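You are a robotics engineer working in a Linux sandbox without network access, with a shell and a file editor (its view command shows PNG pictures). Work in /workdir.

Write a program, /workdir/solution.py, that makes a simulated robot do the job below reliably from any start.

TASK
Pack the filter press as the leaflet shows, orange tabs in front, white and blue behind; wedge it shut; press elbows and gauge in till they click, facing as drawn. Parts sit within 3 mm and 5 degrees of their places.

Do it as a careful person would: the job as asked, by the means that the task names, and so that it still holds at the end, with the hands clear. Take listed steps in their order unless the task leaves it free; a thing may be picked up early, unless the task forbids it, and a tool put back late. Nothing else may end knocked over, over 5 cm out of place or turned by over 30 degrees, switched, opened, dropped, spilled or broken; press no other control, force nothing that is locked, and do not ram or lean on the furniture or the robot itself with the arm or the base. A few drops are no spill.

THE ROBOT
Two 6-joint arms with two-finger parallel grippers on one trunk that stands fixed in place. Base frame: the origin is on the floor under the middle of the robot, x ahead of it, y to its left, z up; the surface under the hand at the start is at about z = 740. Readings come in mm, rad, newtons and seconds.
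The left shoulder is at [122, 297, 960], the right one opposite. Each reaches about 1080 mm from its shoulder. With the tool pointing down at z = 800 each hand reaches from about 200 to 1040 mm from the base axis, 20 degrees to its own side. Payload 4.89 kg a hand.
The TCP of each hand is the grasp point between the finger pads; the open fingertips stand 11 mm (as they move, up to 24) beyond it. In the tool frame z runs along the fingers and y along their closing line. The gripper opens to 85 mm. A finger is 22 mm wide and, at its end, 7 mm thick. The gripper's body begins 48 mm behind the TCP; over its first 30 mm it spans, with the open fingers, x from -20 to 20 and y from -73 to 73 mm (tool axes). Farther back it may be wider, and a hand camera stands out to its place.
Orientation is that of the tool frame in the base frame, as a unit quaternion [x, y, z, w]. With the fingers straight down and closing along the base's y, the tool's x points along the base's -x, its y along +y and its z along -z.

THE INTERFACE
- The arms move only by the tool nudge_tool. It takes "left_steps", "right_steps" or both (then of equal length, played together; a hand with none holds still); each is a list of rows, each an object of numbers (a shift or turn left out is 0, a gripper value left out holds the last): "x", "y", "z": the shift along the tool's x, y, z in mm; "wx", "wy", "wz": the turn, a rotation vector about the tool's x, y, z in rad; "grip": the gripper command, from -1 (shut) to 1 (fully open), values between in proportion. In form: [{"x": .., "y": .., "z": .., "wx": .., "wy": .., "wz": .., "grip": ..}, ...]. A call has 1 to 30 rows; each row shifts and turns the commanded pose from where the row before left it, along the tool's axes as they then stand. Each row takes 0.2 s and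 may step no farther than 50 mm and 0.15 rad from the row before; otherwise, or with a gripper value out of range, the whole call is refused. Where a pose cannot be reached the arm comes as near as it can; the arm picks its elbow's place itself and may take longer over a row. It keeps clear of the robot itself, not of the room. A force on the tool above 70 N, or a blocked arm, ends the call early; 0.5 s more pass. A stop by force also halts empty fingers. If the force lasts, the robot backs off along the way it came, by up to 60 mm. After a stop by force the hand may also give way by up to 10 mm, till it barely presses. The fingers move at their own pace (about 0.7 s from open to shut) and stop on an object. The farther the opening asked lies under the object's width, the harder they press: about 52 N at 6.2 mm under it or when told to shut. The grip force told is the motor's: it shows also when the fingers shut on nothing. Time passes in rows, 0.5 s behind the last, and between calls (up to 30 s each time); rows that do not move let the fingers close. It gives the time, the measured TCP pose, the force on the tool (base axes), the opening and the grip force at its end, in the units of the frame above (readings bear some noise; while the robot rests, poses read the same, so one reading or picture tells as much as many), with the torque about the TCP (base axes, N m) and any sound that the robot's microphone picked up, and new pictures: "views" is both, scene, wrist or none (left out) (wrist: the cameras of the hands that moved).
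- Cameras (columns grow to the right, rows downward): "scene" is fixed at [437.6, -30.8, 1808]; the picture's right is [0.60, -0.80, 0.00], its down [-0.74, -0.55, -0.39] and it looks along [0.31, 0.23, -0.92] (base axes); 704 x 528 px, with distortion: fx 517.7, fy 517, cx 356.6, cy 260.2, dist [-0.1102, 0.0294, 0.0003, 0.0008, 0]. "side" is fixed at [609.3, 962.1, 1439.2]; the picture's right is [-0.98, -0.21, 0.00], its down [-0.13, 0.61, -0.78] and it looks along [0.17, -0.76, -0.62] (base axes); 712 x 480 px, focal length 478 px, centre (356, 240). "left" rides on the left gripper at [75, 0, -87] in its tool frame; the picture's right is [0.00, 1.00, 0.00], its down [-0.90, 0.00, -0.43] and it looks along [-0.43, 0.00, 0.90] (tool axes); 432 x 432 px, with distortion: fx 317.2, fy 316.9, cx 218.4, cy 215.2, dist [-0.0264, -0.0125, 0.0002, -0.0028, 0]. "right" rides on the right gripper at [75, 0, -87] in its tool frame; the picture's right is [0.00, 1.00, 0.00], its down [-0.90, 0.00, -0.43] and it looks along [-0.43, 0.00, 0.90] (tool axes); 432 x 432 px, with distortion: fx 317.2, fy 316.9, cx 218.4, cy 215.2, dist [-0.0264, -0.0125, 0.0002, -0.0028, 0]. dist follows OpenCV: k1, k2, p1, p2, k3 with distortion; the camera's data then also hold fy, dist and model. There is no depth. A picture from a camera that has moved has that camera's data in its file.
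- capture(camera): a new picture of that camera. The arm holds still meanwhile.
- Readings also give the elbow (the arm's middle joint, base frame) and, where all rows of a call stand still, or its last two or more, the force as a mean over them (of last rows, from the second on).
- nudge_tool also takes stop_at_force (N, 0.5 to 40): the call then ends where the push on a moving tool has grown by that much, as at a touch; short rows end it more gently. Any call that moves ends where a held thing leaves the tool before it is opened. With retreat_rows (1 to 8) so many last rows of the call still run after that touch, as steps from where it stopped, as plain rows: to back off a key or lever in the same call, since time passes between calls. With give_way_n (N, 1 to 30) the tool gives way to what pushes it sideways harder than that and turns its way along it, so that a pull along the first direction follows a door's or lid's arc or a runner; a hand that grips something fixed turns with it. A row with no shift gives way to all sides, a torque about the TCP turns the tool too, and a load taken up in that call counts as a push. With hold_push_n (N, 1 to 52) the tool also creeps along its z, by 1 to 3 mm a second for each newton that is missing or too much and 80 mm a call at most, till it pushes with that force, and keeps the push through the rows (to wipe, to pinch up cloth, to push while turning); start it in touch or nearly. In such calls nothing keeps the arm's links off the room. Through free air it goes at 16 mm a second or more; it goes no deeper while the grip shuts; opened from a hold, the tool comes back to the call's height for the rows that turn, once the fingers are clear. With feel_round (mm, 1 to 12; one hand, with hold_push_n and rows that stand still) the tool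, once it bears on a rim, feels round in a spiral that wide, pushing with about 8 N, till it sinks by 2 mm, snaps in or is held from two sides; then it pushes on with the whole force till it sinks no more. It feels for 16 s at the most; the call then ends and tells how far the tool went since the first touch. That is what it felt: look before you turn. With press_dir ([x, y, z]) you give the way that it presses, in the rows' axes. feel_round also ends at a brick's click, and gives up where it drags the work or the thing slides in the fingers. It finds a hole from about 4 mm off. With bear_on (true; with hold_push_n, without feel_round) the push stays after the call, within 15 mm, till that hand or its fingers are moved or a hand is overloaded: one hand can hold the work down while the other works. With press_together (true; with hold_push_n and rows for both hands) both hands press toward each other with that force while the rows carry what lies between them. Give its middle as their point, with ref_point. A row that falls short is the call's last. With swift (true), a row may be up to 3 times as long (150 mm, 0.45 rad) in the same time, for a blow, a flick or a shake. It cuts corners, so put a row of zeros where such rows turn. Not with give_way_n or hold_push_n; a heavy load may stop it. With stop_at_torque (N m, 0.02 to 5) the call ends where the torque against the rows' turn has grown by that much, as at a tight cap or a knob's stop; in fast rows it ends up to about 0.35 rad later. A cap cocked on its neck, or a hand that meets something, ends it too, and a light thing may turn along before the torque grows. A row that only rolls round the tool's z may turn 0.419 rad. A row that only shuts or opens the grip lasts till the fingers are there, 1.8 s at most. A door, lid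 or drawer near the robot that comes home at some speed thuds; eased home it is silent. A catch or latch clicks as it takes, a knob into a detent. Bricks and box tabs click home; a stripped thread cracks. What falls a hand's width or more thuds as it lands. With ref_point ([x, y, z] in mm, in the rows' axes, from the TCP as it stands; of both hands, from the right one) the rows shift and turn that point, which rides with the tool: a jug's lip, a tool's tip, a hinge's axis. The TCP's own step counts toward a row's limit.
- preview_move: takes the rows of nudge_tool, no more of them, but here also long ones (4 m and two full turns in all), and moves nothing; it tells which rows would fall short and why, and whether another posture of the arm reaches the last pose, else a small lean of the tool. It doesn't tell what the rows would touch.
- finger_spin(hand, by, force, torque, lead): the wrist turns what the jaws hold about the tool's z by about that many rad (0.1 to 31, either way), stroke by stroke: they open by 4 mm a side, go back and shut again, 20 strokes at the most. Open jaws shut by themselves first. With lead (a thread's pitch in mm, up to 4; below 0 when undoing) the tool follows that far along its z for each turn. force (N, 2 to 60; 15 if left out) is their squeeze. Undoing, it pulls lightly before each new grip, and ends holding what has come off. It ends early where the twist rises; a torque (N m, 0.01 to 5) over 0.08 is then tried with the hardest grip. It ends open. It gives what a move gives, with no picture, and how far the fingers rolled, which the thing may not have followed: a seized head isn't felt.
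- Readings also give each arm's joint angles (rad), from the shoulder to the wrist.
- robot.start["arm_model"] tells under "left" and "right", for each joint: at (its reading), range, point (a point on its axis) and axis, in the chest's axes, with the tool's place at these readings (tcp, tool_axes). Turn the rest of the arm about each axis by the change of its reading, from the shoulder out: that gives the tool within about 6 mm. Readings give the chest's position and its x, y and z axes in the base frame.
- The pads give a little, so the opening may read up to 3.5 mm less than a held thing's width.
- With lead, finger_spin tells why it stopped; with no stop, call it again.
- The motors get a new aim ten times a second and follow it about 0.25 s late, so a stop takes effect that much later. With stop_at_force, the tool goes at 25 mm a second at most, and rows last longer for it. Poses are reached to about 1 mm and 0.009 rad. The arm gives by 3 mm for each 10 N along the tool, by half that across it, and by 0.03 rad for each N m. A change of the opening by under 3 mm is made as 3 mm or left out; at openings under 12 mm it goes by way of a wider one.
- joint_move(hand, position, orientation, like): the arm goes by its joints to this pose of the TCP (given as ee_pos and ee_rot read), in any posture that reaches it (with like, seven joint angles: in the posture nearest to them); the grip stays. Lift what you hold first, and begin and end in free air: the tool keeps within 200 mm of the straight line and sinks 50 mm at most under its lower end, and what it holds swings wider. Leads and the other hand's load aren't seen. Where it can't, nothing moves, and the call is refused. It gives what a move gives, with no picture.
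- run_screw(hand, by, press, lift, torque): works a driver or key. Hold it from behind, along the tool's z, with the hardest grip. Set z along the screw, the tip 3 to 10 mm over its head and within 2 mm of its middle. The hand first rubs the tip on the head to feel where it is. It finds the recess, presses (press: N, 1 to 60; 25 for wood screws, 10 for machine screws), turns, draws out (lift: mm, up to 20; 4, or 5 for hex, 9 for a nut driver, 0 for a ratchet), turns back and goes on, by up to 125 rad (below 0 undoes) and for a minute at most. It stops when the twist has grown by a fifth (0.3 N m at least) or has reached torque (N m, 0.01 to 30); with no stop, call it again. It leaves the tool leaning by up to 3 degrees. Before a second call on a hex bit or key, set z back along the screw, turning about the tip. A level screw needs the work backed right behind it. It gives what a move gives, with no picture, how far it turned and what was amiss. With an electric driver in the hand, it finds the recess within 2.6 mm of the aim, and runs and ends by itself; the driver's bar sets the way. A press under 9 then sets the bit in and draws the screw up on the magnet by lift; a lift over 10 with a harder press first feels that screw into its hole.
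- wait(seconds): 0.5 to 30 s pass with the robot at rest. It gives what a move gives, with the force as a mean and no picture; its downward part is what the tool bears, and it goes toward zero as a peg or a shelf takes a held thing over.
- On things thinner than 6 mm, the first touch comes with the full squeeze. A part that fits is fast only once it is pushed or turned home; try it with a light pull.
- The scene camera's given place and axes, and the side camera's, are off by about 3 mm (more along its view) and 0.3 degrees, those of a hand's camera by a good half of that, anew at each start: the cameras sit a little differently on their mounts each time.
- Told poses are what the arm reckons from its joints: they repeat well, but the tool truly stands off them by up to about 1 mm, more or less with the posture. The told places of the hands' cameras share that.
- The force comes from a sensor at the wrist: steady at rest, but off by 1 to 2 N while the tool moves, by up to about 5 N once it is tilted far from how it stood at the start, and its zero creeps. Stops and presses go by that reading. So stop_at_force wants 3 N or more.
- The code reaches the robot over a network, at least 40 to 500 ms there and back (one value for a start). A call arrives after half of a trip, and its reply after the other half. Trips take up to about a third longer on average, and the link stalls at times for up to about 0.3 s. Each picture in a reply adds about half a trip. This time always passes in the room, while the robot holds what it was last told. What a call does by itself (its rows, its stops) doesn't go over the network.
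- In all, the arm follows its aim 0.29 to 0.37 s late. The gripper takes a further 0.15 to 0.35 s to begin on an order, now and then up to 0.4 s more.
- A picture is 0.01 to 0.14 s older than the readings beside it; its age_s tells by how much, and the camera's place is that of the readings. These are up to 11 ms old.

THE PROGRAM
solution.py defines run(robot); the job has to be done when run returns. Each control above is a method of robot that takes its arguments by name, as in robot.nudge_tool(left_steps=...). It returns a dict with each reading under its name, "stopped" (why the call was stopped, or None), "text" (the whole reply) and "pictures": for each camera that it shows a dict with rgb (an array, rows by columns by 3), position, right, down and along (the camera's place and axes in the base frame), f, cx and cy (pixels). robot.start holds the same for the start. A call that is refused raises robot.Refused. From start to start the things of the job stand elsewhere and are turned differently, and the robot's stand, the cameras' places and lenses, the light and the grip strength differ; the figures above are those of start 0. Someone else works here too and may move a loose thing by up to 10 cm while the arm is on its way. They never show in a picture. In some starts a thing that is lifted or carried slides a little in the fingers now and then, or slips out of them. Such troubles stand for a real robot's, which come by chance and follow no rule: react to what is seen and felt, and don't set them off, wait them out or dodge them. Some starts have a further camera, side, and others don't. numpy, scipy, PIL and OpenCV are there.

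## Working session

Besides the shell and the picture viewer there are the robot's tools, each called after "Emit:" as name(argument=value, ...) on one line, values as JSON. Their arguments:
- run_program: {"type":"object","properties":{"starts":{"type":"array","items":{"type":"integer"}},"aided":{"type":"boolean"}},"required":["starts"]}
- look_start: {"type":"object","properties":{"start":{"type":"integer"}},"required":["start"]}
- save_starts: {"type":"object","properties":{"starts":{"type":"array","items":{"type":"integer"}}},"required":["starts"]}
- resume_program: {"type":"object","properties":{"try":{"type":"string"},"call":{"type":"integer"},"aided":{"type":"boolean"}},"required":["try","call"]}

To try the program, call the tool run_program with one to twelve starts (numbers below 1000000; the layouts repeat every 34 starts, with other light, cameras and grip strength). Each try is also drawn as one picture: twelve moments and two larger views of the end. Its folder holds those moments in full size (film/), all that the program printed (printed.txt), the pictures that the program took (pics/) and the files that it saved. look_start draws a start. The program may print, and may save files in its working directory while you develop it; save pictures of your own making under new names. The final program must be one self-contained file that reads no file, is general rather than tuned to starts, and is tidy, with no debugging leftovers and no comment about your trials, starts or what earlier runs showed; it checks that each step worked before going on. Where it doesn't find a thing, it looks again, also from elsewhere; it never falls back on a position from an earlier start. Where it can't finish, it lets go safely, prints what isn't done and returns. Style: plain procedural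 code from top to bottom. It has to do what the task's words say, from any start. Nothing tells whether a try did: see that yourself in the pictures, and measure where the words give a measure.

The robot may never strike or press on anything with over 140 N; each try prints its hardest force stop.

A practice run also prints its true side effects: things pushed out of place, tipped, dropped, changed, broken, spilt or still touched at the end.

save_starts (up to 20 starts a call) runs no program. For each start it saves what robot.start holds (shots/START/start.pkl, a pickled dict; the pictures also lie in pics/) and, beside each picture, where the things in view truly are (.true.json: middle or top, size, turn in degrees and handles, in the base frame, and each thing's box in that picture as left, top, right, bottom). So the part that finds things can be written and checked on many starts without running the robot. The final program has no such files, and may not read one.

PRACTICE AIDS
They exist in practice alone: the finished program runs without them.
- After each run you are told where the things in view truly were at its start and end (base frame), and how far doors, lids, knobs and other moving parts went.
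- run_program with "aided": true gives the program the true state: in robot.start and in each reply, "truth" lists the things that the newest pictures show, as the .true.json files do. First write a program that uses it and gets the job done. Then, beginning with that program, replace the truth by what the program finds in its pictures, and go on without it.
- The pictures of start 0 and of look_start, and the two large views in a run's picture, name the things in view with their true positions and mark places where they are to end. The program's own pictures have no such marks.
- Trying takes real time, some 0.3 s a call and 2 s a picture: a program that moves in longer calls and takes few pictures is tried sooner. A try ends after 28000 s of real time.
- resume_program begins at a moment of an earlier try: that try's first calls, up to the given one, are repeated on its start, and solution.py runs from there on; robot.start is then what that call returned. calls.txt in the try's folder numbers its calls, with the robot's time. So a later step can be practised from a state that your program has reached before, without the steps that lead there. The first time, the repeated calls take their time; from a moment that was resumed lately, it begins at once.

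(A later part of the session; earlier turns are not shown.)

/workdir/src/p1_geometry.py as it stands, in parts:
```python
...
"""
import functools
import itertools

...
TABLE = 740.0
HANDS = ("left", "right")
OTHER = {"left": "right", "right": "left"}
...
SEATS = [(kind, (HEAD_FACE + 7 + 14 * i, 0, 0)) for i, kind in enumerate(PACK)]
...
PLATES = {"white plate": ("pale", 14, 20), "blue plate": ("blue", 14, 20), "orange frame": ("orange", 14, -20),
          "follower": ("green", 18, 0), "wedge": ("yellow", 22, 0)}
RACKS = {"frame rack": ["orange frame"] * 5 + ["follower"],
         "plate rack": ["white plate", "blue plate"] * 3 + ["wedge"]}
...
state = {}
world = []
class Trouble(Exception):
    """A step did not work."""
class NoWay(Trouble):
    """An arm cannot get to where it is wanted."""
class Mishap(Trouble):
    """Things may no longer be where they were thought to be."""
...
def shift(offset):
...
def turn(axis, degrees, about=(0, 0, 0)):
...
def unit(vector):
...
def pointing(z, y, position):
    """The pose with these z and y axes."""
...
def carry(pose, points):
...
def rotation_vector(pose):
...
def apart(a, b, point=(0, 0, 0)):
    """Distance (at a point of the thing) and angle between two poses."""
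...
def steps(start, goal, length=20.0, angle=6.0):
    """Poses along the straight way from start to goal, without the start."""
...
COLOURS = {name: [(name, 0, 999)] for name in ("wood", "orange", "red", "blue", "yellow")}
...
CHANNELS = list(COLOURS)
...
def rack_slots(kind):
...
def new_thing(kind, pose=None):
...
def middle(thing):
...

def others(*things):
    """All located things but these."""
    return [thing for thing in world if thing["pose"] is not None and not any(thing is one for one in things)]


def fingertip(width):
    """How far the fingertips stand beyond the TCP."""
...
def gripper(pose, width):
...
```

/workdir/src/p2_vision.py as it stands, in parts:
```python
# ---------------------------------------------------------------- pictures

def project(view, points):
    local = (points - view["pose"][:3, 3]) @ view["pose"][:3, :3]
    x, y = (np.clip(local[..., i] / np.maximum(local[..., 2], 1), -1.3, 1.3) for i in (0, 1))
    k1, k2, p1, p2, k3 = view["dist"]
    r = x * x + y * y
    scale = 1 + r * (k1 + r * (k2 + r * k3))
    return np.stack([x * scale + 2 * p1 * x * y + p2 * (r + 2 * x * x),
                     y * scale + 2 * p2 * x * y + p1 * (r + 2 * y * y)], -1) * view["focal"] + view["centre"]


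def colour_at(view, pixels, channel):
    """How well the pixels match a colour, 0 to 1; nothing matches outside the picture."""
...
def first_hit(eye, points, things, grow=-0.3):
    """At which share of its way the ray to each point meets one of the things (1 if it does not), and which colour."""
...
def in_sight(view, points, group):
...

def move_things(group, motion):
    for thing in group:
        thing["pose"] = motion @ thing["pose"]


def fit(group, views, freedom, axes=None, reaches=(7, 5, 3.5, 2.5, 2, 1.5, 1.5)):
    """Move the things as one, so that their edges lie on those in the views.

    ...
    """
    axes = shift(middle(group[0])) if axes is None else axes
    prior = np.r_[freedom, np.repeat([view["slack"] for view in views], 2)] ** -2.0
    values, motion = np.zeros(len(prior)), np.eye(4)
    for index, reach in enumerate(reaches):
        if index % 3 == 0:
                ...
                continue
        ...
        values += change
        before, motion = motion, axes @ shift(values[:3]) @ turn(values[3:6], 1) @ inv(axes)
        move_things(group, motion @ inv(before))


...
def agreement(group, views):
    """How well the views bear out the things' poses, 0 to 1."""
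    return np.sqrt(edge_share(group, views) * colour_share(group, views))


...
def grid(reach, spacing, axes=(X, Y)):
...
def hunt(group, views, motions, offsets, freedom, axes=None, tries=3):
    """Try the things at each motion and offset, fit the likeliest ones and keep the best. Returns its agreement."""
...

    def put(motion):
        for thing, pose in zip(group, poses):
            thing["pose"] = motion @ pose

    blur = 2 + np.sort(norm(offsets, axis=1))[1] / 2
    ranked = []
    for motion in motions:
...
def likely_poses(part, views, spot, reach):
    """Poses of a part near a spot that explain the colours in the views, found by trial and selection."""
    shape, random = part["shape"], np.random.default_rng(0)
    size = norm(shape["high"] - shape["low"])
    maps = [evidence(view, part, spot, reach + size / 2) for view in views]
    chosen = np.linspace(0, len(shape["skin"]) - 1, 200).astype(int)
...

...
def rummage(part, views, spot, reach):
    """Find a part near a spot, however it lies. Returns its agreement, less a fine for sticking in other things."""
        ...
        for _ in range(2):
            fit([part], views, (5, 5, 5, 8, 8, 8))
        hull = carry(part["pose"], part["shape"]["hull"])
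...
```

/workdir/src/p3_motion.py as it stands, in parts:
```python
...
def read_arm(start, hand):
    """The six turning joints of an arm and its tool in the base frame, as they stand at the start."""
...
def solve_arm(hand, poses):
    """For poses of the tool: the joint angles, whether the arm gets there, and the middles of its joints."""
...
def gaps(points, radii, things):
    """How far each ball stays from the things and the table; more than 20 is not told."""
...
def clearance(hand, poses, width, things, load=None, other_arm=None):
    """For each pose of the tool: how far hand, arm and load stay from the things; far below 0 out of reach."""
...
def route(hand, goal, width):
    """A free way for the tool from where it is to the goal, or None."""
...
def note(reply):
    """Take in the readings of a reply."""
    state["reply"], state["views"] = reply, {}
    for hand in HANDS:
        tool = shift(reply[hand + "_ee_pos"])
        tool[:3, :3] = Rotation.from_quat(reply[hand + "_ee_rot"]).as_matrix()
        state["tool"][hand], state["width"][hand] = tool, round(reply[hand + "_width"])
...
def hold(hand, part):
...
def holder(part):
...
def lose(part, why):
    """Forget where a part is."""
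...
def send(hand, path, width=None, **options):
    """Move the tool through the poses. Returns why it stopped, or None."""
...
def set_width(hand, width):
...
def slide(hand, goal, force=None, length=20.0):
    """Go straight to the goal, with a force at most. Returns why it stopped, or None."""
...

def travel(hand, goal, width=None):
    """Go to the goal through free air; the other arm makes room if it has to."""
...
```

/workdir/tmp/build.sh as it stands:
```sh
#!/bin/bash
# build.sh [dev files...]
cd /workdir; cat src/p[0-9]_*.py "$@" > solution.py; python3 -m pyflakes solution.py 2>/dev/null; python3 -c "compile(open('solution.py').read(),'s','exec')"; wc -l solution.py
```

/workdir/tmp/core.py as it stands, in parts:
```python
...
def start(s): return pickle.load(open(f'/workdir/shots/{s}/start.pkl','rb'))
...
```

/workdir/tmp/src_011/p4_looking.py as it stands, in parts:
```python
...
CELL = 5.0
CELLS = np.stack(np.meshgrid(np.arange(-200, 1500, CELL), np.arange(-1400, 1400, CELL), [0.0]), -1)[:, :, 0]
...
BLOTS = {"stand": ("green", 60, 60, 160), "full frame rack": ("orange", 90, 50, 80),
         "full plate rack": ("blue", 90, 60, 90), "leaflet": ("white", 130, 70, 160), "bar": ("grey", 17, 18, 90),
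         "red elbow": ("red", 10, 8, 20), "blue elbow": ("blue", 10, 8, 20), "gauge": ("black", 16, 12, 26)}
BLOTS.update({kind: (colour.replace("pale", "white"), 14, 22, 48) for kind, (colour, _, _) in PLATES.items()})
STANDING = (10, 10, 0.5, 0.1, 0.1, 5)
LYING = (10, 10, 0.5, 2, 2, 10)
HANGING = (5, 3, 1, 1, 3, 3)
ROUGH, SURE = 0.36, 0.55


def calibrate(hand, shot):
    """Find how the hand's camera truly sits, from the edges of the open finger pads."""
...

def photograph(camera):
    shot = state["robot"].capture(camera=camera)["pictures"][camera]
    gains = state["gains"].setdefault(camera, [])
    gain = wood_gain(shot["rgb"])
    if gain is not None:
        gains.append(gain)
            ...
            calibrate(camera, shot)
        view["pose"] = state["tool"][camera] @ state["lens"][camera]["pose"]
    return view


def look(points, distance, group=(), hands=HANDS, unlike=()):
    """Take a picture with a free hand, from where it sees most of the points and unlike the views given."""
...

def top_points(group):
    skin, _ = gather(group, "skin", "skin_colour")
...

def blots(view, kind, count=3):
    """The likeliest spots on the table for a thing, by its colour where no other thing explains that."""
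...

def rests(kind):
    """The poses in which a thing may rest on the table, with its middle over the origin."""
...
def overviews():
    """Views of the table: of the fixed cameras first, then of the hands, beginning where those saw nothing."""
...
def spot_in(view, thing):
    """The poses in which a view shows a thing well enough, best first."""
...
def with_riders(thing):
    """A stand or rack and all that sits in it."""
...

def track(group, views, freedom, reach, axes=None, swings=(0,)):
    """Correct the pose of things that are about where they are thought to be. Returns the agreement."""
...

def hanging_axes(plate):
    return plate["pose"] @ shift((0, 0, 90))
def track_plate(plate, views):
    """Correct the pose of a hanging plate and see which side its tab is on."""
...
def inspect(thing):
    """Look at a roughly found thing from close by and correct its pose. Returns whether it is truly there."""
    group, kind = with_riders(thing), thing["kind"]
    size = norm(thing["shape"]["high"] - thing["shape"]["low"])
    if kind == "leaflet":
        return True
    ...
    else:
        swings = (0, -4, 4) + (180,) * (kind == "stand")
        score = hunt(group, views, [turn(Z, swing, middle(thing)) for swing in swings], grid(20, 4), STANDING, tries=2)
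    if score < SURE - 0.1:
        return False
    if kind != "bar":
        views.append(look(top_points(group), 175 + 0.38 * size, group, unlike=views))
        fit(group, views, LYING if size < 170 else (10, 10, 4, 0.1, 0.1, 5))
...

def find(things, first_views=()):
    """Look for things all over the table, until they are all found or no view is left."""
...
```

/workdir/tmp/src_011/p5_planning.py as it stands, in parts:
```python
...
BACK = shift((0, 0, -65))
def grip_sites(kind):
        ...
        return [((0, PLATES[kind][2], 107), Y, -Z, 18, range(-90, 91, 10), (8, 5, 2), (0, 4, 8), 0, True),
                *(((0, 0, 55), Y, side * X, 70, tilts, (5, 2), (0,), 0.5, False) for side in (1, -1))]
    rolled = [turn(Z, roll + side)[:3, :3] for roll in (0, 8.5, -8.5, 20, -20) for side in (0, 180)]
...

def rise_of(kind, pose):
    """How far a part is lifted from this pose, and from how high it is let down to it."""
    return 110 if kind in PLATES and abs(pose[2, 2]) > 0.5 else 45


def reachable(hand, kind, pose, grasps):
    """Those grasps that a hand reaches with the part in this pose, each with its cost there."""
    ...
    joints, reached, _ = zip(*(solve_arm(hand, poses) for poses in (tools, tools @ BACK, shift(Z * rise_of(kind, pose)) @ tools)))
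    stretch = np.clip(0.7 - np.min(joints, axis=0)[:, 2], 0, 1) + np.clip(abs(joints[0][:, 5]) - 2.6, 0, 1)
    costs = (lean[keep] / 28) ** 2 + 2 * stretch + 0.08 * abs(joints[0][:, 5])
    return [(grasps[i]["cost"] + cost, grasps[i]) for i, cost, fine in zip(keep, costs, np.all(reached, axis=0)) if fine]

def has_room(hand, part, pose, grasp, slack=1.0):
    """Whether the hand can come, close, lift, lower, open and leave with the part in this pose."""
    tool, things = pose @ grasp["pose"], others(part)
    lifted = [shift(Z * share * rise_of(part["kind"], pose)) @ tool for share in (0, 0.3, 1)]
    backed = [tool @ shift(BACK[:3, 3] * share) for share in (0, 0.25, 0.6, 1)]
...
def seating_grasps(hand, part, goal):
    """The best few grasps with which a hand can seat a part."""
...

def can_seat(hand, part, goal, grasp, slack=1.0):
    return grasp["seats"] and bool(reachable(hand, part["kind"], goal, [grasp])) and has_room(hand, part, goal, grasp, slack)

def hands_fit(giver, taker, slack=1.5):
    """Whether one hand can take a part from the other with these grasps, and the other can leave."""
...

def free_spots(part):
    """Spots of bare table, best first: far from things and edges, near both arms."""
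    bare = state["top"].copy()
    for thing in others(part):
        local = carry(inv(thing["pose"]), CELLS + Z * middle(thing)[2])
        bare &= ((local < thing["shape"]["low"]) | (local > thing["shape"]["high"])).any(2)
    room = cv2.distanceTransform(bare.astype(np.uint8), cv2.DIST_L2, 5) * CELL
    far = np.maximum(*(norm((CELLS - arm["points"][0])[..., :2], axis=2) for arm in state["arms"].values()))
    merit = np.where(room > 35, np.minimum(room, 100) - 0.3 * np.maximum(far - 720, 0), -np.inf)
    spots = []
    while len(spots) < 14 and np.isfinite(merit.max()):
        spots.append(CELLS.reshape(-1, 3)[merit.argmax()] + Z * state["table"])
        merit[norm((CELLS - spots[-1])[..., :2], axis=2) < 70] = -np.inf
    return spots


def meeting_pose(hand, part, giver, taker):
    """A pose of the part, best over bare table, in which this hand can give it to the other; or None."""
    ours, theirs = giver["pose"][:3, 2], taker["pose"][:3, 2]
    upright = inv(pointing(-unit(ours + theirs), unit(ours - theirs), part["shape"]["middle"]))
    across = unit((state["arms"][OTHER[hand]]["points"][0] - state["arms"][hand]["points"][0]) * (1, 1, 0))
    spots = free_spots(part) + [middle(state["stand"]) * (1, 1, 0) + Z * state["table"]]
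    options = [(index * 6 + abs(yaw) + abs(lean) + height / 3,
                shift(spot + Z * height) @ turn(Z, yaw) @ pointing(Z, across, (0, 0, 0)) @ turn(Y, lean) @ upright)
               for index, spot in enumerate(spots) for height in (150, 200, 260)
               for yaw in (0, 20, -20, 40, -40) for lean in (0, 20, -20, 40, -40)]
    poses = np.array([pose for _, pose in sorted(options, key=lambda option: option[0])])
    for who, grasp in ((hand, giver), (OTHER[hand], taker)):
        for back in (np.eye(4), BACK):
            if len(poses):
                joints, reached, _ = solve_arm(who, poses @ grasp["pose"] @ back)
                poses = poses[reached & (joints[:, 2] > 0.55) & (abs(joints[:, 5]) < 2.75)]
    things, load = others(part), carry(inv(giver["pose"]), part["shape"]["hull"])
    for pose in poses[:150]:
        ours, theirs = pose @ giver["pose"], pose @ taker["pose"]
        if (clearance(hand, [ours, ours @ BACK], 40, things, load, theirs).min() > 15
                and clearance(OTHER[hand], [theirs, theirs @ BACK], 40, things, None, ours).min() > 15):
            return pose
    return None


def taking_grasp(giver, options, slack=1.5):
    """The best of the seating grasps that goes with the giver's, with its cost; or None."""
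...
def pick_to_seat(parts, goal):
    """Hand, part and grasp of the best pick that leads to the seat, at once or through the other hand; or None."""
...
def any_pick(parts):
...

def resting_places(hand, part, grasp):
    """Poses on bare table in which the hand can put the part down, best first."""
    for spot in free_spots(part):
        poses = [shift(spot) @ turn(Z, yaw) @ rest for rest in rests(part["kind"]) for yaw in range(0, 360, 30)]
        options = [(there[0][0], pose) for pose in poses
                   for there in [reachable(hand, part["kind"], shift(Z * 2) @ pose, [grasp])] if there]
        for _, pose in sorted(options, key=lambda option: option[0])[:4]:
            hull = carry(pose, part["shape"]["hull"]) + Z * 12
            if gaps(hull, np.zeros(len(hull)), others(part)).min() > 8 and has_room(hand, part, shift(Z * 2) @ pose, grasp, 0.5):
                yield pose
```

```bash
cd /workdir; cat > tmp/ed.py <<'E'
def sub(f,a,b,n=1):
    f='/workdir/src/'+[x for x in __import__('os').listdir('/workdir/src') if x.startswith(f)][0]
    s=open(f).read(); assert s.count(a)>=1,(f,a); assert n==0 or s.count(a)==n,(f,a,s.count(a)); open(f,'w').write(s.replace(a,b))
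def put(f,start,end,text):
    """replace from 'start' up to 'end' (None: the end of file)"""
    f='/workdir/src/'+[x for x in __import__('os').listdir('/workdir/src') if x.startswith(f)][0]
    s=open(f).read(); a=s.index(start); b=len(s) if end is None else s.index(end,a+(start!=end))
    open(f,'w').write(s[:a]+text.strip('\n')+'\n\n\n'+s[b:])
E
python3 - <<'E'
exec(open('/workdir/tmp/ed.py').read())
put('p3','def travel(',None,'''
def follow(hand, path, width=None):
    """Go along a free way. Returns whether the hand got to its end."""
    state["parked"][hand] = False
    stopped = send(hand, path + path[-1:] * 2, width)
    if stopped and stopped != "the arm fell short":
        raise Mishap(f"the {hand} arm was stopped: {stopped}")
    return not stopped


def travel(hand, goal, width=None):
    """Go to the goal through free air; the other arm makes room if it has to."""
    other = OTHER[hand]
    for _ in range(3):
        path = route(hand, goal, state["width"][hand] if width is None else width)
        if path and follow(hand, path, width):
            return
        if not state["parked"][other] and not state["held"][other]:
            park(other)
        elif not path:
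            break
    raise NoWay(f"there is no free way for the {hand} hand")


def park(hand):
    """Put an arm high up at its own side, out of the other's way and out of the scene camera's sight."""
    if state["parked"][hand]:
        return
    side = 1 if hand == "left" else -1
    base = state["arms"][hand]["points"][0] * (1, 1, 0) + Z * (state["table"] + 370)
    options = [shift(base) @ turn(Z, side * swing) @ shift((reach, 0, 0)) @ turn(Z, yaw) @ turn(Y, 180)
               for swing, reach in ((50, 340), (25, 350), (0, 380)) for yaw in (0, 90, -90)]
    joints, reached, _ = solve_arm(hand, [state["aim"][hand], *options])
    for index in np.argsort(abs(joints[1:, 5] - joints[0, 5]) + 4 * (np.arange(len(options)) // 3)):
        path = reached[1 + index] and route(hand, options[index], state["width"][hand])
        if path and follow(hand, path):
            state["parked"][hand] = True
            return
    raise NoWay(f"the {hand} arm cannot be parked")


def park_free_hands():
    for hand in (*HANDS, "left"):
        if not state["held"][hand]:
            with contextlib.suppress(NoWay):
                park(hand)
''')
sub('p1','import functools\n','import contextlib\nimport functools\n')

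sub('p4','''def photograph(camera):
    shot =''','''def photograph(camera):
    """What a camera sees, with the arms as they stand."""
    if camera in state["views"]:
        return state["views"][camera]
    shot =''')
sub('p4','''state["lens"][camera]["pose"]
    return view''','''state["lens"][camera]["pose"]
    state["views"][camera] = view
    return view''')
put('p4','def look(','def top_points(','''
def look(points, distance, group=(), unlike=()):
    """Take a picture with a free hand, from where it sees most of the points and unlike the views given."""
    target, options = (points.min(0) + points.max(0)) / 2, []
    points = points[::len(points) // 60 + 1]
    busy = [gripper(state["tool"][hand], state["width"][hand]) for hand in HANDS if state["held"][hand]]
    for hand in HANDS:
        if state["held"][hand]:
            continue
        lens = state["lens"][hand]
        aim = carry(lens["pose"], distance * unit(np.array([0, -0.2, 1])))
        sideways = np.cross(unit((target - state["arms"][hand]["points"][0]) * (1, 1, 0)), Z)
        leans = [turn(sideways, lean) for lean in (0, 18, 36, 50, -18)]
        leans += [turn(turn(Z, swing)[:3, :3] @ sideways, lean) for swing in (60, -60) for lean in (30, 50) if busy]
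        tools = [lean @ turn(Z, yaw) @ turn(Y, 180) for lean in leans for yaw in range(0, 360, 30)]
        tools = [shift(target - carry(tool, aim)) @ tool for tool in tools]
        joints, reached, _ = solve_arm(hand, [state["aim"][hand], *tools])
        for index in np.flatnonzero(reached[1:] & (joints[1:, 2] > 0.3)):
            tool = tools[index]
            view = dict(lens, pose=tool @ lens["pose"], hands=[gripper(tool, 85), *busy])
            ray = unit(target - view["pose"][:3, 3])
            cost = 1 + ray[2] - (2 + 2 * len(busy)) * in_sight(view, points, list(group)).mean()
            cost += sum(4 * max(0, ray @ unit(target - other["pose"][:3, 3]) - 0.75) for other in unlike)
            options.append((cost + 0.02 * abs(joints[1 + index] - joints[0]).sum(), hand, tool))
    for _, hand, tool in sorted(options, key=lambda option: option[0]):
        if clearance(hand, [tool], 85, others() + busy, None, busy[0]["pose"] if busy else None)[0] > 12:
            with contextlib.suppress(NoWay):
                travel(hand, tool, 85)
                return photograph(hand)
    raise NoWay("no camera gets a close view")


def more_views(part, views, count):
    """These views of a part and further ones from other sides, up to so many, as far as the hands can get them."""
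    with contextlib.suppress(NoWay):
        while len(views) < count:
            views = [*views, look(carry(part["pose"], part["shape"]["hull"]), 150 + size_of(part), [part], views)]
    return views
''')
sub('p1','''def others(''','''def size_of(thing):
    return norm(thing["shape"]["high"] - thing["shape"]["low"])


def others(''')
sub('p2','''    shape, random = part["shape"], np.random.default_rng(0)
    size = norm(shape["high"] - shape["low"])
''','''    shape, size, random = part["shape"], size_of(part), np.random.default_rng(0)
''')
put('p4','def blots(','def rests(','''
def blots(view, kind, anywhere=False):
    """The likeliest spots for a thing, by its colour where no other thing explains that: on bare table, or anywhere."""
    colour, height, size, _ = BLOTS[kind]
    eye, points = view["pose"][:3, 3], CELLS + Z * (state["table"] + height)
    match = colour_at(view, project(view, points), CHANNELS.index(colour)) * state["top"]
    match[match < 0.2] = 0
    share, behind = first_hit(eye, points[match > 0], others() + view["hands"], 2 + 2 * view["slack"])
    own = {tint for tint, _, _ in COLOURS[colour]}
    unlike = np.array([bool(parts) and own.isdisjoint(tint for tint, _, _ in parts) for parts in COLOURS.values()])
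    match[match > 0] *= (share == 1) | (anywhere & unlike[behind])
    density = cv2.GaussianBlur(match, (0, 0), size / CELL)
    if size < 25:
        density -= cv2.GaussianBlur(match, (0, 0), 2.5 * size / CELL)
    spots = []
    while len(spots) < 3 and density.max() > 0.04:
        point = points.reshape(-1, 3)[density.argmax()]
        density[norm(points - point, axis=2) < 3 * size] = 0
        spots.append(eye + (point - eye) * first_hit(eye, point[None], others() if anywhere else [])[0] - Z * height)
    return spots
''')
sub('p4','''            for hand in HANDS:
                park(hand)
''','''            park_free_hands()
''')
put('p4','def track(','def hanging_axes(','''
def swings(axes, angles):
    return [axes @ turn(Z, angle) @ inv(axes) for angle in angles]


def track(group, views, freedom, reach, axes=None, motions=(np.eye(4),)):
    """Correct the pose of things that are about where they are thought to be. Returns the agreement."""
    poses = [thing["pose"] for thing in group]
    axes = shift(middle(group[0])) if axes is None else axes
    fit(group, views, freedom, axes)
    score, fitted = agreement(group, views), [thing["pose"] for thing in group]
    if score < 0.8:
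        put(group, poses)
        wide = hunt(group, views, motions, grid(reach, reach / 5, axes[:3, :2].T), freedom, axes, 2 + len(motions) // 10)
        if wide > score + 0.04:
            return wide
        put(group, fitted)
    return score
''')
put('p2','def move_things(','def fit(','''
def put(group, poses, motion=np.eye(4)):
    for thing, pose in zip(group, poses):
        thing["pose"] = motion @ pose
''')
sub('p2','''    values, motion = np.zeros(len(prior)), np.eye(4)
''','''    values, motion, poses = np.zeros(len(prior)), np.eye(4), [thing["pose"] for thing in group]
''')
sub('p2','''        before, motion = motion, axes @ shift(values[:3]) @ turn(values[3:6], 1) @ inv(axes)
        move_things(group, motion @ inv(before))
''','''        motion = axes @ shift(values[:3]) @ turn(values[3:6], 1) @ inv(axes)
        put(group, poses, motion)
''')
sub('p2','''
    def put(motion):
        for thing, pose in zip(group, poses):
            thing["pose"] = motion @ pose

''','')
sub('p2','put(motion)','put(group, poses, motion)',3)
sub('p4','''    size = norm(thing["shape"]["high"] - thing["shape"]["low"])
''','''    size = size_of(thing)
''')
sub('p4','''        swings = (0, -4, 4) + (180,) * (kind == "stand")
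        score = hunt(group, views, [turn(Z, swing, middle(thing)) for swing in swings], grid(20, 4), STANDING, tries=2)
''','''        motions = swings(shift(middle(thing)), (0, -4, 4) + (180,) * (kind == "stand"))
        score = hunt(group, views, motions, grid(20, 4), STANDING, tries=2)
''')
sub('p4','group, unlike=views))','group, views))')
put('p4','def find(',None,'''
def find(things):
    """Look for things all over the table, until they are all found or no view is left."""
    for view in overviews():
        guesses = []
        for thing in things:
            if thing["pose"] is None:
                guesses.append((thing, spot_in(view, thing)))
                thing.update(pose=next(iter(guesses[-1][1]), None), doubt=15)
        for thing, poses in guesses:
            for thing["pose"] in poses:
                with contextlib.suppress(NoWay):
                    if inspect(thing):
                        break
            else:
                thing["pose"] = None
        if all(thing["pose"] is not None for thing in things):
            return


def locate(part, spot, reach):
    """Look from several sides whether a part lies near a spot, on the table or on other things."""
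    region, views = spot + grid(reach, reach / 3), []
    for _ in range(2):
        views.append(look(region, 200 + 1.2 * reach, unlike=views))
    if rummage(part, views, spot + Z * 10, reach) < ROUGH:
        return False
    views = more_views(part, [], 3)
    rough, score = part["pose"], track([part], views, FREE, 6)
    fitted = part["pose"]
    if score < 0.8:
        better = rummage(part, views, carry(rough, part["shape"]["middle"]), size_of(part) / 4)
        score, part["pose"] = max((score + 0.02, fitted), (better, part["pose"]), key=lambda entry: entry[0])
    return score > SURE


def find_part(part):
    """Look for a lost part: first where it was last, then wherever a view shows its colour."""
    first = [(np.minimum(part["last"], (np.inf, np.inf, state["table"] + 50)), 110)] if "last" in part else []
    later = ((spot, 15 + size_of(part) / 2) for view in overviews() for spot in blots(view, part["kind"], True))
    tried = []
    for spot, reach in itertools.chain(first, later):
        if all(norm(spot - other) > 30 for other in tried):
            tried.append(spot)
            with contextlib.suppress(NoWay):
                if locate(part, spot, reach):
                    part["doubt"] = 0
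                    return
            part["pose"] = None
    raise Trouble(f"the {part['kind']} is not found")


def fixtures():
    return [thing for thing in others() if thing["kind"] in ("stand", "bar", *RACKS)]


def take_stock():
    """See where the stand, the racks and the bar are now, and how the plates hang in the stand."""
    for thing in fixtures():
        group, score = with_riders(thing), 0
        poses = [member["pose"] for member in group]
        with contextlib.suppress(NoWay):
            for reach, angles in ((120, range(-48, 49, 6)), (20, (0, -4, 4))):
                before = thing["pose"]
                view = look(top_points(group), 175 + 0.38 * size_of(thing), group)
                fit(group, [view], STANDING)
                score, fitted = agreement(group, [view]), [member["pose"] for member in group]
                wide = hunt(group, [view], swings(shift(middle(thing)), angles), grid(reach, reach / 12), STANDING)
                if wide < score + 0.08:
                    put(group, fitted)
                score = max(score, wide)
                if sum(apart(before, thing["pose"])) < 10:
                    break
        if score < ROUGH:
            put(group, poses)
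        elif thing["kind"] == "stand":
            for plate in group[1:]:
                before = plate["pose"]
                if plate["kind"] in PLATES and track([plate], [view], HANGING, 25, hanging_axes(plate)) < SURE:
                    plate["pose"] = before


def refresh(view):
    """Correct the poses of the stand, the racks and the bar, as far as a close view shows them."""
    for thing in fixtures():
        group = with_riders(thing)
        if in_sight(view, top_points(group), group).mean() > 0.15:
            poses, motions = [member["pose"] for member in group], swings(shift(middle(thing)), (0, -3, 3))
            if track(group, [view], SETTLED, 10, None, motions) < 0.25:
                put(group, poses)
                if not state["stocked"]:
                    raise Mishap(f"the {thing['kind']} is not where it was")


def aligned(view):
    """The same view, with its camera's place corrected so that the stand in it is where it is thought to be."""
    group = with_riders(state["stand"])
    poses = [thing["pose"] for thing in group]
    fit(group, [view], (2, 2, 2, 0.1, 0.1, 0.2))
    correction = poses[0] @ inv(group[0]["pose"])
    put(group, poses)
    return dict(view, pose=correction @ view["pose"], hands=[dict(hand, pose=correction @ hand["pose"]) for hand in view["hands"]])
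''')
sub('p4','''STANDING = (10, 10, 0.5, 0.1, 0.1, 5)
LYING = (10, 10, 0.5, 2, 2, 10)
HANGING = (5, 3, 1, 1, 3, 3)
ROUGH, SURE = 0.36, 0.55
''','''ROUGH, SURE = 0.36, 0.55
''')
sub('p2','''# ---------------------------------------------------------------- pictures
''','''# ---------------------------------------------------------------- pictures

# How far a fit may shift a thing along three axes and turn it about them.
STANDING = (10, 10, 0.5, 0.1, 0.1, 5)
SETTLED = (3, 3, 0.3, 0.05, 0.05, 1)
LYING = (10, 10, 0.5, 2, 2, 10)
HANGING = (5, 3, 1, 1, 3, 3)
PLUGGED = (1, 1, 4, 1, 1, 10)
FREE = (5, 5, 5, 8, 8, 8)

''')
sub('p2','fit([part], views, (5, 5, 5, 8, 8, 8))','fit([part], views, FREE)')

# planning
sub('p5','''                *(((0, 0, 55), Y, side * X, 70, tilts, (5, 2), (0,), 0.5, False) for side in (1, -1))]''',
'''                *(((0, 0, 55), Y, side * X, 70, range(-75, 76, 15), (5, 2), (0,), 0.5, False) for side in (1, -1)),
                *(((0, y, 86), X, -Z, PLATES[kind][1], range(-120, 121, 15), (12, 4), (0,), 1.5, False) for y in (-30, 30))]''')
sub('p5','''def rise_of(kind, pose):
    """How far a part is lifted from this pose, and from how high it is let down to it."""
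    return 110 if kind in PLATES and abs(pose[2, 2]) > 0.5 else 45
''','''def rise_of(kind):
    """How far a part is lifted, and from how high it is let down."""
    return 110 if kind in PLATES else 45
''')
sub('p5','def reachable(hand, kind, pose, grasps):','def reachable(hand, kind, pose, grasps, slack=1.0):')
sub('p5','rise_of(kind, pose)','rise_of(kind)')
sub('p5','rise_of(part["kind"], pose)','rise_of(part["kind"])')
sub('p5','''    stretch = np.clip(0.7 - np.min(joints, axis=0)[:, 2], 0, 1) + np.clip(abs(joints[0][:, 5]) - 2.6, 0, 1)
''','''    bend = np.min(joints, axis=0)[:, 2]
    reached = np.all(reached, axis=0) & (bend > 0.22 + 0.14 * slack)
    stretch = np.clip(0.7 - bend, 0, 1) + np.clip(abs(joints[0][:, 5]) - 2.6, 0, 1)
''')
sub('p5','zip(keep, costs, np.all(reached, axis=0))','zip(keep, costs, reached)')
put('p5','def can_seat(','def hands_fit(','''
def can_place(hand, part, pose, grasp, slack):
    return bool(reachable(hand, part["kind"], pose, [grasp], slack)) and has_room(hand, part, pose, grasp, slack)
''')
put('p5','def free_spots(','def taking_grasp(','''
def free_spots(part):
    """Spots of bare table, best first: far from things, farther from the table's edges, near both arms and the stand."""
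    bare = state["top"].copy()
    for thing in others(part):
        local = carry(inv(thing["pose"]), CELLS + Z * middle(thing)[2])
        bare &= ((local < thing["shape"]["low"]) | (local > thing["shape"]["high"])).any(2)
    room, inland = (cv2.distanceTransform(cells.astype(np.uint8), cv2.DIST_L2, 5) * CELL for cells in (bare, state["top"]))
    far = np.maximum(*(norm((CELLS - arm["points"][0])[..., :2], axis=2) for arm in state["arms"].values()))
    detour = norm((CELLS - carry(state["stand"]["pose"], SEATS[-1][1]))[..., :2], axis=2)
    merit = np.minimum(room, 70) + 0.6 * np.minimum(inland, 180) - 0.3 * np.maximum(far - 760, 0) - 0.15 * detour
    merit[room < 35] = -np.inf
    spots = []
    while len(spots) < 14 and np.isfinite(merit.max()):
        spots.append(CELLS.reshape(-1, 3)[merit.argmax()] + Z * state["table"])
        merit[norm((CELLS - spots[-1])[..., :2], axis=2) < 60] = -np.inf
    return spots


def meeting_pose(hand, part, giver, taker):
    """A pose of the part, best low over bare table, in which this hand can give it to the other; or None."""
    ours, theirs = giver["pose"][:3, 2], taker["pose"][:3, 2]
    upright = inv(pointing(-unit(ours + theirs), unit(ours - theirs), part["shape"]["middle"]))
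    across = unit((state["arms"][OTHER[hand]]["points"][0] - state["arms"][hand]["points"][0]) * (1, 1, 0))
    spots = free_spots(part) + [middle(state["stand"]) * (1, 1, 0) + Z * state["table"]]
    leans = [(abs(yaw) + abs(lean), turn(Z, yaw) @ pointing(Z, across, (0, 0, 0)) @ turn(Y, lean) @ upright)
             for yaw in (0, 20, -20, 40, -40) for lean in (0, 20, -20, 40, -40)]
    options = [(index * 10 + cost + height / 2, shift(spot + Z * height) @ pose)
               for index, spot in enumerate(spots) for height in (80, 120, 160, 200, 260) for cost, pose in leans]
    poses = np.array([pose for _, pose in sorted(options, key=lambda option: option[0])])
    for who, grasp in ((hand, giver), (OTHER[hand], taker)):
        for back in (np.eye(4), BACK):
            if len(poses):
                joints, reached, _ = solve_arm(who, poses @ grasp["pose"] @ back)
                poses = poses[reached & (joints[:, 2] > 0.55) & (abs(joints[:, 5]) < 2.75)]
    things, load = others(part), carry(inv(giver["pose"]), part["shape"]["hull"])
    for pose in poses[:300]:
        ours, theirs = pose @ giver["pose"], pose @ taker["pose"]
        if (clearance(hand, [ours, ours @ BACK], 40, things, load, theirs).min() > 15
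                and clearance(OTHER[hand], [theirs, theirs @ BACK], 40, things, None, ours).min() > 15):
            return pose
    return None
''')
put('p5','def resting_places(',None,'''
def resting_places(hand, part, grasp):
    """Where the hand can put the part down, best first: a rack or None for bare table, and the pose."""
    slots = [(rack, [rack["pose"] @ shift((x, 0, 0)) @ turn(Z, yaw) for yaw in (0, 180)])
             for rack in others() if rack["kind"] in RACKS and part["kind"] in PLATES for x in rack_slots(rack["kind"])]
    spots = [(None, [shift(spot) @ turn(Z, yaw) @ rest for rest in rests(part["kind"]) for yaw in range(0, 360, 30)])
             for spot in free_spots(part)]
    for rack, poses in slots + spots:
        options = [(there[0][0], pose) for pose in poses
                   for there in [reachable(hand, part["kind"], shift(Z * 2) @ pose, [grasp], 0.5)] if there]
        for _, pose in sorted(options, key=lambda option: option[0])[:4]:
            hull = carry(pose, part["shape"]["hull"]) + Z * 12
            if gaps(hull, np.zeros(len(hull)), others(part, rack)).min() > 8 and has_room(hand, part, shift(Z * 2) @ pose, grasp, 0.5):
                yield rack, pose
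''')
E
cat > src/p6_handling.py <<'E'
# ---------------------------------------------------------------- handling

def seat_pose(part, offset=(0, 0, 0)):
    return state["stand"]["pose"] @ shift(np.add(part["seat"], offset))


def misfit(part):
    """Distance and angle between a part and its seat."""
    return apart(part["pose"], seat_pose(part), part["shape"]["middle"])


def is_within(part, distance, degrees):
    return part["pose"] is not None and np.all(np.less(misfit(part), (distance, degrees)))


def tool_for(hand, pose):
    """Where the tool is when the part in it has this pose."""
    return pose @ inv(state["held"][hand][1])


def grasp_now(hand):
    return dict(state["grasp"][hand], pose=inv(state["held"][hand][1]))


def can_seat(hand, part):
    return state["grasp"][hand]["seats"] and can_place(hand, part, seat_pose(part), grasp_now(hand), 0)


def measure(hand, views):
    """See how the part sits in the fingers: it may have slid, swung between the pads or rolled."""
    part = state["held"][hand][0]
    before, axes = part["pose"], state["tool"][hand] @ shift((0, 0, 20)) @ turn(X, 90)
    flat = part["kind"] in PLATES or part["kind"] == "gauge" and state["grasp"][hand]["seats"]
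    freedom = (3, 3, 0.6, 1, 1, 5) if flat else (3, 3, 0.8, 4, 4, 6)
    rolls = swings(before, (0,) if flat else range(-24, 25, 12))
    motions = [swing @ roll for swing in swings(axes, range(-24, 25, 8)) for roll in rolls]
    if track([part], views, freedom, 10, axes, motions) < SURE:
        part["pose"] = before
        views = more_views(part, views, len(views) + 1)
        score, fitted = track([part], views, freedom, 16, axes, motions), part["pose"]
        if score > SURE or rummage(part, views, carry(before, part["shape"]["middle"]), 25) < score + 0.05:
            part["pose"] = fitted
        if agreement([part], views) < SURE - 0.1:
            part["pose"] = before
            raise Trouble(f"the {part['kind']} is not made out in the {hand} hand")
    hold(hand, part)


def recheck(part, view):
    """Correct the pose of a resting part, and of the things around it."""
    refresh(view)
    before = part["pose"]
    if part["kind"] not in PLATES or not part.get("on"):
        score = track([part], [view], LYING, 10, None, swings(shift(middle(part)), (0, -15, 15)))
    elif part["on"] is state["stand"]:
        score = track([part], [view], HANGING, 10, hanging_axes(part))
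    else:
        score = track_plate(part, [view])
    if score < SURE - 0.1:
        part["pose"] = before
        if part.get("on") and not state["stocked"]:
            raise Mishap(f"the {part['kind']} is not made out where it was")
        lose(part, "is not where it was")


def approach(hand, part, grasp):
    """Bring the open hand up to a part and look at it. Returns whether it is still as the grasp was planned for."""
    park(OTHER[hand])
    travel(hand, part["pose"] @ grasp["pose"] @ BACK, grasp["opening"])
    before = part["pose"]
    recheck(part, photograph(hand))
    distance, degrees = apart(before, part["pose"], part["shape"]["middle"])
    return distance < 7 and degrees < 10 and has_room(hand, part, part["pose"], grasp, 0)


def close_on(hand, part, grasp):
    """Go in from close by, shut the fingers and feel whether the part is between them."""
    tool = part["pose"] @ grasp["pose"]
    slide(hand, tool @ shift((0, 0, -50)))
    if slide(hand, tool, 7) and apart(tool, state["tool"][hand])[0] > 3:
        problem = "met something on its way to"
    else:
        set_width(hand, 0)
        if abs(state["width"][hand] - grasp["width"]) < 3:
            state["grasp"][hand] = grasp
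            hold(hand, part)
            return
        problem = "missed"
        set_width(hand, grasp["opening"])
    slide(hand, tool @ BACK)
    grasp["cost"] += 1
    raise Trouble(f"the {hand} hand {problem} the {part['kind']}")


def let_go(hand):
    state["held"][hand] = None
    set_width(hand, state["grasp"][hand]["opening"])
    slide(hand, state["aim"][hand] @ BACK, 15)


def take(hand, part, grasp):
    """Pick a part up."""
    if not approach(hand, part, grasp):
        return
    close_on(hand, part, grasp)
    below, plugged = state["aim"][hand], part.get("clicked")
    part.update(on=None, clicked=False)
    if slide(hand, shift(Z * rise_of(part["kind"])) @ below, 40 if plugged else 15):
        slide(hand, below, 8)
        let_go(hand)
        grasp["cost"] += 1
        lose(part, "is caught on something")
    if part["kind"] not in PLATES:
        measure(hand, [photograph(hand)])


def hand_over(hand, part):
    """Pass the part to the other hand, so that this can seat it. Returns whether there is a way to."""
    other = OTHER[hand]
    seating = seating_grasps(other, part, seat_pose(part))
    taker = taking_grasp(grasp_now(hand), seating, 2.5) or taking_grasp(grasp_now(hand), seating, 1)
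    pose = meeting_pose(hand, part, grasp_now(hand), taker[1]) if taker else None
    if pose is None:
        return False
    grasp = taker[1]
    travel(hand, tool_for(hand, pose))
    travel(other, part["pose"] @ grasp["pose"] @ BACK, grasp["opening"])
    measure(hand, [photograph(hand), photograph(other)])
    if hands_fit(grasp_now(hand), grasp, 0.3) and apart(part["pose"] @ grasp["pose"] @ BACK, state["aim"][other])[0] < 30:
        close_on(other, part, grasp)
        let_go(hand)
        measure(other, [photograph(hand), photograph(other)])
    return True


def lower(hand, pose, force):
    """Let the held part down to a pose. If it meets something on the way, lift it again."""
    above, part = state["aim"][hand], state["held"][hand][0]
    if slide(hand, tool_for(hand, pose), force) and part["pose"][2, 3] > pose[2, 3] + 2.5:
        slide(hand, above)
        raise Mishap(f"the {part['kind']} met something on its way down")


def hover(hand, part, base, place):
    """Bring the part to a place in the frame of a thing, and correct that by what the cameras see of both.

    A fitting hides its stem from the camera of its own hand, so the other hand looks from the side.
    """
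    park(OTHER[hand])
    for _ in range(3):
        travel(hand, tool_for(hand, base["pose"] @ place))
        views = [photograph(hand)]
        refresh(views[0])
        if part["kind"] not in PLATES and base is state["stand"]:
            views += [aligned(view) for view in more_views(part, views, 2)[1:]]
        measure(hand, views)
        goal = tool_for(hand, base["pose"] @ place)
        distance, degrees = apart(goal, state["aim"][hand])
        if distance < 12 and degrees < 5:
            other = gripper(state["tool"][OTHER[hand]], 85)
            if clearance(hand, [goal, shift(Z * -50) @ goal], 35, [other], None, other["pose"]).min() < 8:
                park(OTHER[hand])
            slide(hand, goal)
            return
    raise Trouble(f"the {part['kind']} does not sit still in the {hand} hand")


def put_down(hand, part):
    """Put the part in a rack or on bare table, best so that it can be taken again in a way that leads to its seat."""
    held_at, chosen = part["pose"], None
    for rack, part["pose"] in itertools.islice(resting_places(hand, part, grasp_now(hand)), 40):
        chosen = chosen or (rack, part["pose"])
        if pick_to_seat([part], seat_pose(part)):
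            chosen = rack, part["pose"]
            break
    part["pose"] = held_at
    if chosen is None:
        raise NoWay(f"there is no place to put the {part['kind']} down")
    rack, pose = chosen
    base = rack or dict(pose=np.eye(4))
    place = inv(base["pose"]) @ pose
    hover(hand, part, base, shift(Z * rise_of(part["kind"])) @ place)
    lower(hand, base["pose"] @ shift(Z * 0.5) @ place, 6)
    let_go(hand)
    part.update(pose=base["pose"] @ place, on=rack)


def hang(hand, plate):
    """Let a plate down onto the rails a little behind the pack and slide it up; the wedge goes straight in."""
    stand, wedge = state["stand"], plate["kind"] == "wedge"
    lag = max([0] + [carry(inv(seat_pose(one)), middle(one))[0] for one in with_riders(stand)[1:] if one["kind"] in PLATES])
    gap = 0 if wedge else 5 + lag * (lag > 2)
    hover(hand, plate, stand, shift(np.add(plate["seat"], (gap, 0, rise_of(plate["kind"])))))
    if not can_seat(hand, plate):
        return
    if wedge:
        lower(hand, seat_pose(plate, (0, 0, -2)), 25)
    else:
        lower(hand, seat_pose(plate, (gap, 0, 0.5)), 8)
        slide(hand, tool_for(hand, seat_pose(plate, (-1.5, 0, 0.5))), 6 + 2 * (gap > 5), 1.5)
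    let_go(hand)
    plate.update(pose=seat_pose(plate), on=stand)
    for one in with_riders(stand)[1:]:
        if gap > 5 and one["kind"] in PLATES:
            one["pose"] = seat_pose(one)


def push_down(hand, **options):
    down = list(map(float, -state["aim"][hand][2, :3]))
    send(hand, [state["aim"][hand]] * 3, hold_push_n=52, press_dir=down, **options)


def press_in(hand, part):
    """Feel a fitting into its socket and press until it clicks; let go only if it stands in the socket."""
    hover(hand, part, state["stand"], shift(np.add(part["seat"], (0, 0, 25))))
    if not can_seat(hand, part):
        return
    above, clicks, goal = state["aim"][hand], state["clicks"], seat_pose(part)
    slide(hand, tool_for(hand, goal), 6, 2)
    if part["pose"][2, 3] > goal[2, 3] + 6:
        push_down(hand, feel_round=4)
    if state["clicks"] == clicks and part["pose"][2, 3] < goal[2, 3] + 6:
        push_down(hand)
    part["clicked"] = state["clicks"] > clicks
    if not part["clicked"]:
        part["pose"] = goal
        views = [aligned(view) for view in more_views(part, [photograph(hand)], 2)]
        if track([part], views, PLUGGED, 2, None, swings(goal, (0, -10, 10))) < SURE or not is_within(part, 6, 15):
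            slide(hand, above, 40)
            raise Trouble(f"the {part['kind']} did not go into its socket")
    let_go(hand)
    part.update(pose=goal, on=state["stand"])


def check(part):
    """Measure a part in the stand from close by. Returns whether it is seen there."""
    plate, before, points = part["kind"] in PLATES, part["pose"], top_points([part])
    views = []
    for hand in HANDS:
        view = dict(state["lens"][hand], pose=state["tool"][hand] @ state["lens"][hand]["pose"], hands=[])
        if norm(view["pose"][:3, 3] - middle(part)) < 330 and in_sight(view, points, [part]).mean() > 0.3:
            views.append(photograph(hand))
    for count in (1, 2) if plate else (2, 3):
        part["pose"] = before
        views = more_views(part, views, count)
        if not views:
            return False
        refresh(views[0])
        before = part["pose"]
        seen = [views[0], *map(aligned, views[1:])]
        if plate:
            score = track([part], seen, HANGING, 10, hanging_axes(part))
        else:
            score = track([part], seen, PLUGGED, 3, None, swings(before, range(-30, 31, 10)))
        if score > SURE and is_within(part, 2, 2.5):
            break
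    if score < SURE - 0.1:
        part["pose"] = before
    return score >= SURE - 0.1


def adjust(part):
    """Set a part right that is in the stand but not quite home: shift or turn it, or press it with the fingertips."""
    options = [(cost, hand, grasp) for hand in HANDS for cost, grasp in seating_grasps(hand, part, part["pose"])[:1]]
    if not options:
        raise NoWay(f"no hand gets at the {part['kind']} in the stand")
    _, hand, grasp = min(options, key=lambda option: option[0])
    measured = inv(state["stand"]["pose"]) @ part["pose"]
    if not approach(hand, part, grasp):
        return
    if part["kind"] in PLATES:
        close_on(hand, part, grasp)
        slide(hand, tool_for(hand, seat_pose(part, (0, 0, -2 if part["kind"] == "wedge" else 0.3))), 15, 1)
        let_go(hand)
    elif part["clicked"] or part["presses"] > 1:
        part["pose"] = state["stand"]["pose"] @ measured
        close_on(hand, part, grasp)
        twist = np.degrees(rotation_vector(measured)[2])
        send(hand, steps(state["aim"][hand], tool_for(hand, part["pose"] @ turn(Z, -twist)), 1, 1.5), stop_at_torque=0.6)
        let_go(hand)
    else:
        tool = part["pose"] @ grasp["pose"]
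        tool[:3, 3] = carry(part["pose"], Z * part["shape"]["high"][2]) - tool[:3, 2] * fingertip(0)
        above, clicks = shift(Z * 20) @ tool, state["clicks"]
        send(hand, steps(state["aim"][hand], above) + [above] * 5, 0)
        slide(hand, shift(Z * -6) @ tool, 6, 2)
        push_down(hand)
        slide(hand, above)
        part.update(clicked=state["clicks"] > clicks, presses=part["presses"] + 1)
    part["pose"] = seat_pose(part)


E
cat > src/p9_main.py <<'E'
# ---------------------------------------------------------------- the job

def start_up(robot):
    world.clear()
    state.update(robot=robot, table=TABLE, top=None, clicks=0, stocked=False, tool={}, width={}, gains={}, grasp={},
                 held=dict.fromkeys(HANDS), parked=dict.fromkeys(HANDS, False),
                 arms={hand: read_arm(robot.start, hand) for hand in HANDS},
                 lens={hand: dict(score=-1) for hand in HANDS})
    note(robot.start)
    state["aim"] = dict(state["tool"])
    for hand in HANDS:
        calibrate(hand, robot.start["pictures"][hand])


def survey():
    """Find all that the job needs, and all that is in its way."""
    kinds = ("stand", "leaflet", "full frame rack", "full plate rack", "bar", "red elbow", "blue elbow", "gauge")
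    things = [new_thing(kind) for kind in kinds]
    world.extend(things)
    state["stand"] = things[0]
    find(things)
    for thing in things:
        if thing["pose"] is None and size_of(thing) < 100:
            find_part(thing)
        elif thing["pose"] is None and thing["kind"] not in ("bar", "leaflet"):
            raise Trouble(f"the {thing['kind']} is not found")


def part_for(seat):
    return next((thing for thing in world if thing.get("seat") == seat), None)


def is_home(part, strict):
    """Whether a part sits in its seat; strictly, with room for the error of measuring."""
    pressed = part["kind"] in PLATES or part["clicked"] or part["presses"] > 1
    return pressed and not holder(part) and (is_within(part, 2.3, 2.7) if strict else is_within(part, 3, 5))


def advance(kind, seat):
    """Take the next step that brings a part of this kind to its seat. Returns whether it is there."""
    part, goal = part_for(seat), state["stand"]["pose"] @ shift(seat)
    hand = part and holder(part)
    if hand and can_seat(hand, part):
        (hang if kind in PLATES else press_in)(hand, part)
    elif hand:
        if not hand_over(hand, part):
            put_down(hand, part)
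    elif part and part["tries"] < 3 and is_within(part, 8, 35):
        part["on"] = state["stand"]
        if not check(part):
            lose(part, "is not in its seat")
        if is_home(part, part["tries"] < 2):
            return True
        part["tries"] += 1
        if is_within(part, 8, 35):
            adjust(part)
    else:
        parts = [part] if part else [thing for thing in others() if thing["kind"] == kind and "seat" not in thing]
        pick = pick_to_seat(parts, goal) or any_pick(parts)
        if not pick:
            raise Mishap(f"the {kind} cannot be picked up")
        pick[1].update(seat=seat, tries=0, presses=0, clicked=pick[1].get("clicked", False))
        take(*pick)
    return False


def install(kind, seat):
    """Bring a part of this kind to its seat, and put up with what goes wrong on the way."""
    state["stocked"], upset = False, False
    for _ in range(24):
        lost = [thing for thing in world if thing["pose"] is None and "last" in thing]
        for part in lost:
            find_part(part)
        try:
            if upset:
                upset, state["stocked"] = False, True
                take_stock()
            if advance(kind, seat):
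                return
        except Trouble as trouble:
            print(f"Trying again: {trouble}.")
            upset = isinstance(trouble, Mishap)
            if isinstance(trouble, NoWay):
                with contextlib.suppress(Trouble):
                    park_free_hands()
    raise Trouble(f"the {kind} does not get to its place")


def final_check():
    """Measure all parts once more, and set right what the later steps have shifted."""
    for _, seat in SEATS:
        part = part_for(seat)
        with contextlib.suppress(Trouble):
            if check(part) and not is_home(part, False) and is_within(part, 8, 35):
                adjust(part)
                check(part)


def free_hands():
    """Put down what a hand still holds, and move both arms clear."""
    for hand in HANDS:
        try:
            if state["held"][hand]:
                put_down(hand, state["held"][hand][0])
        except Trouble:
            with contextlib.suppress(Trouble):
                slide(hand, shift(Z * (state["table"] - state["aim"][hand][2, 3])) @ state["aim"][hand], 5)
                if state["held"][hand]:
                    let_go(hand)
    with contextlib.suppress(Trouble):
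        park_free_hands()


def run(robot):
    start_up(robot)
    try:
        survey()
        for kind, seat in SEATS:
            install(kind, seat)
        final_check()
    except Trouble as trouble:
        print(f"Giving up: {trouble}.")
    undone = [f"{kind} (part {number})" for number, (kind, seat) in enumerate(SEATS, 1)
              if not (part_for(seat) and is_home(part_for(seat), False))]
    free_hands()
    print("Not in place: " + ", ".join(undone) + "." if undone else "The press is packed, wedged and fitted.")
E
tmp/build.sh
```

```text
1902 solution.py
```

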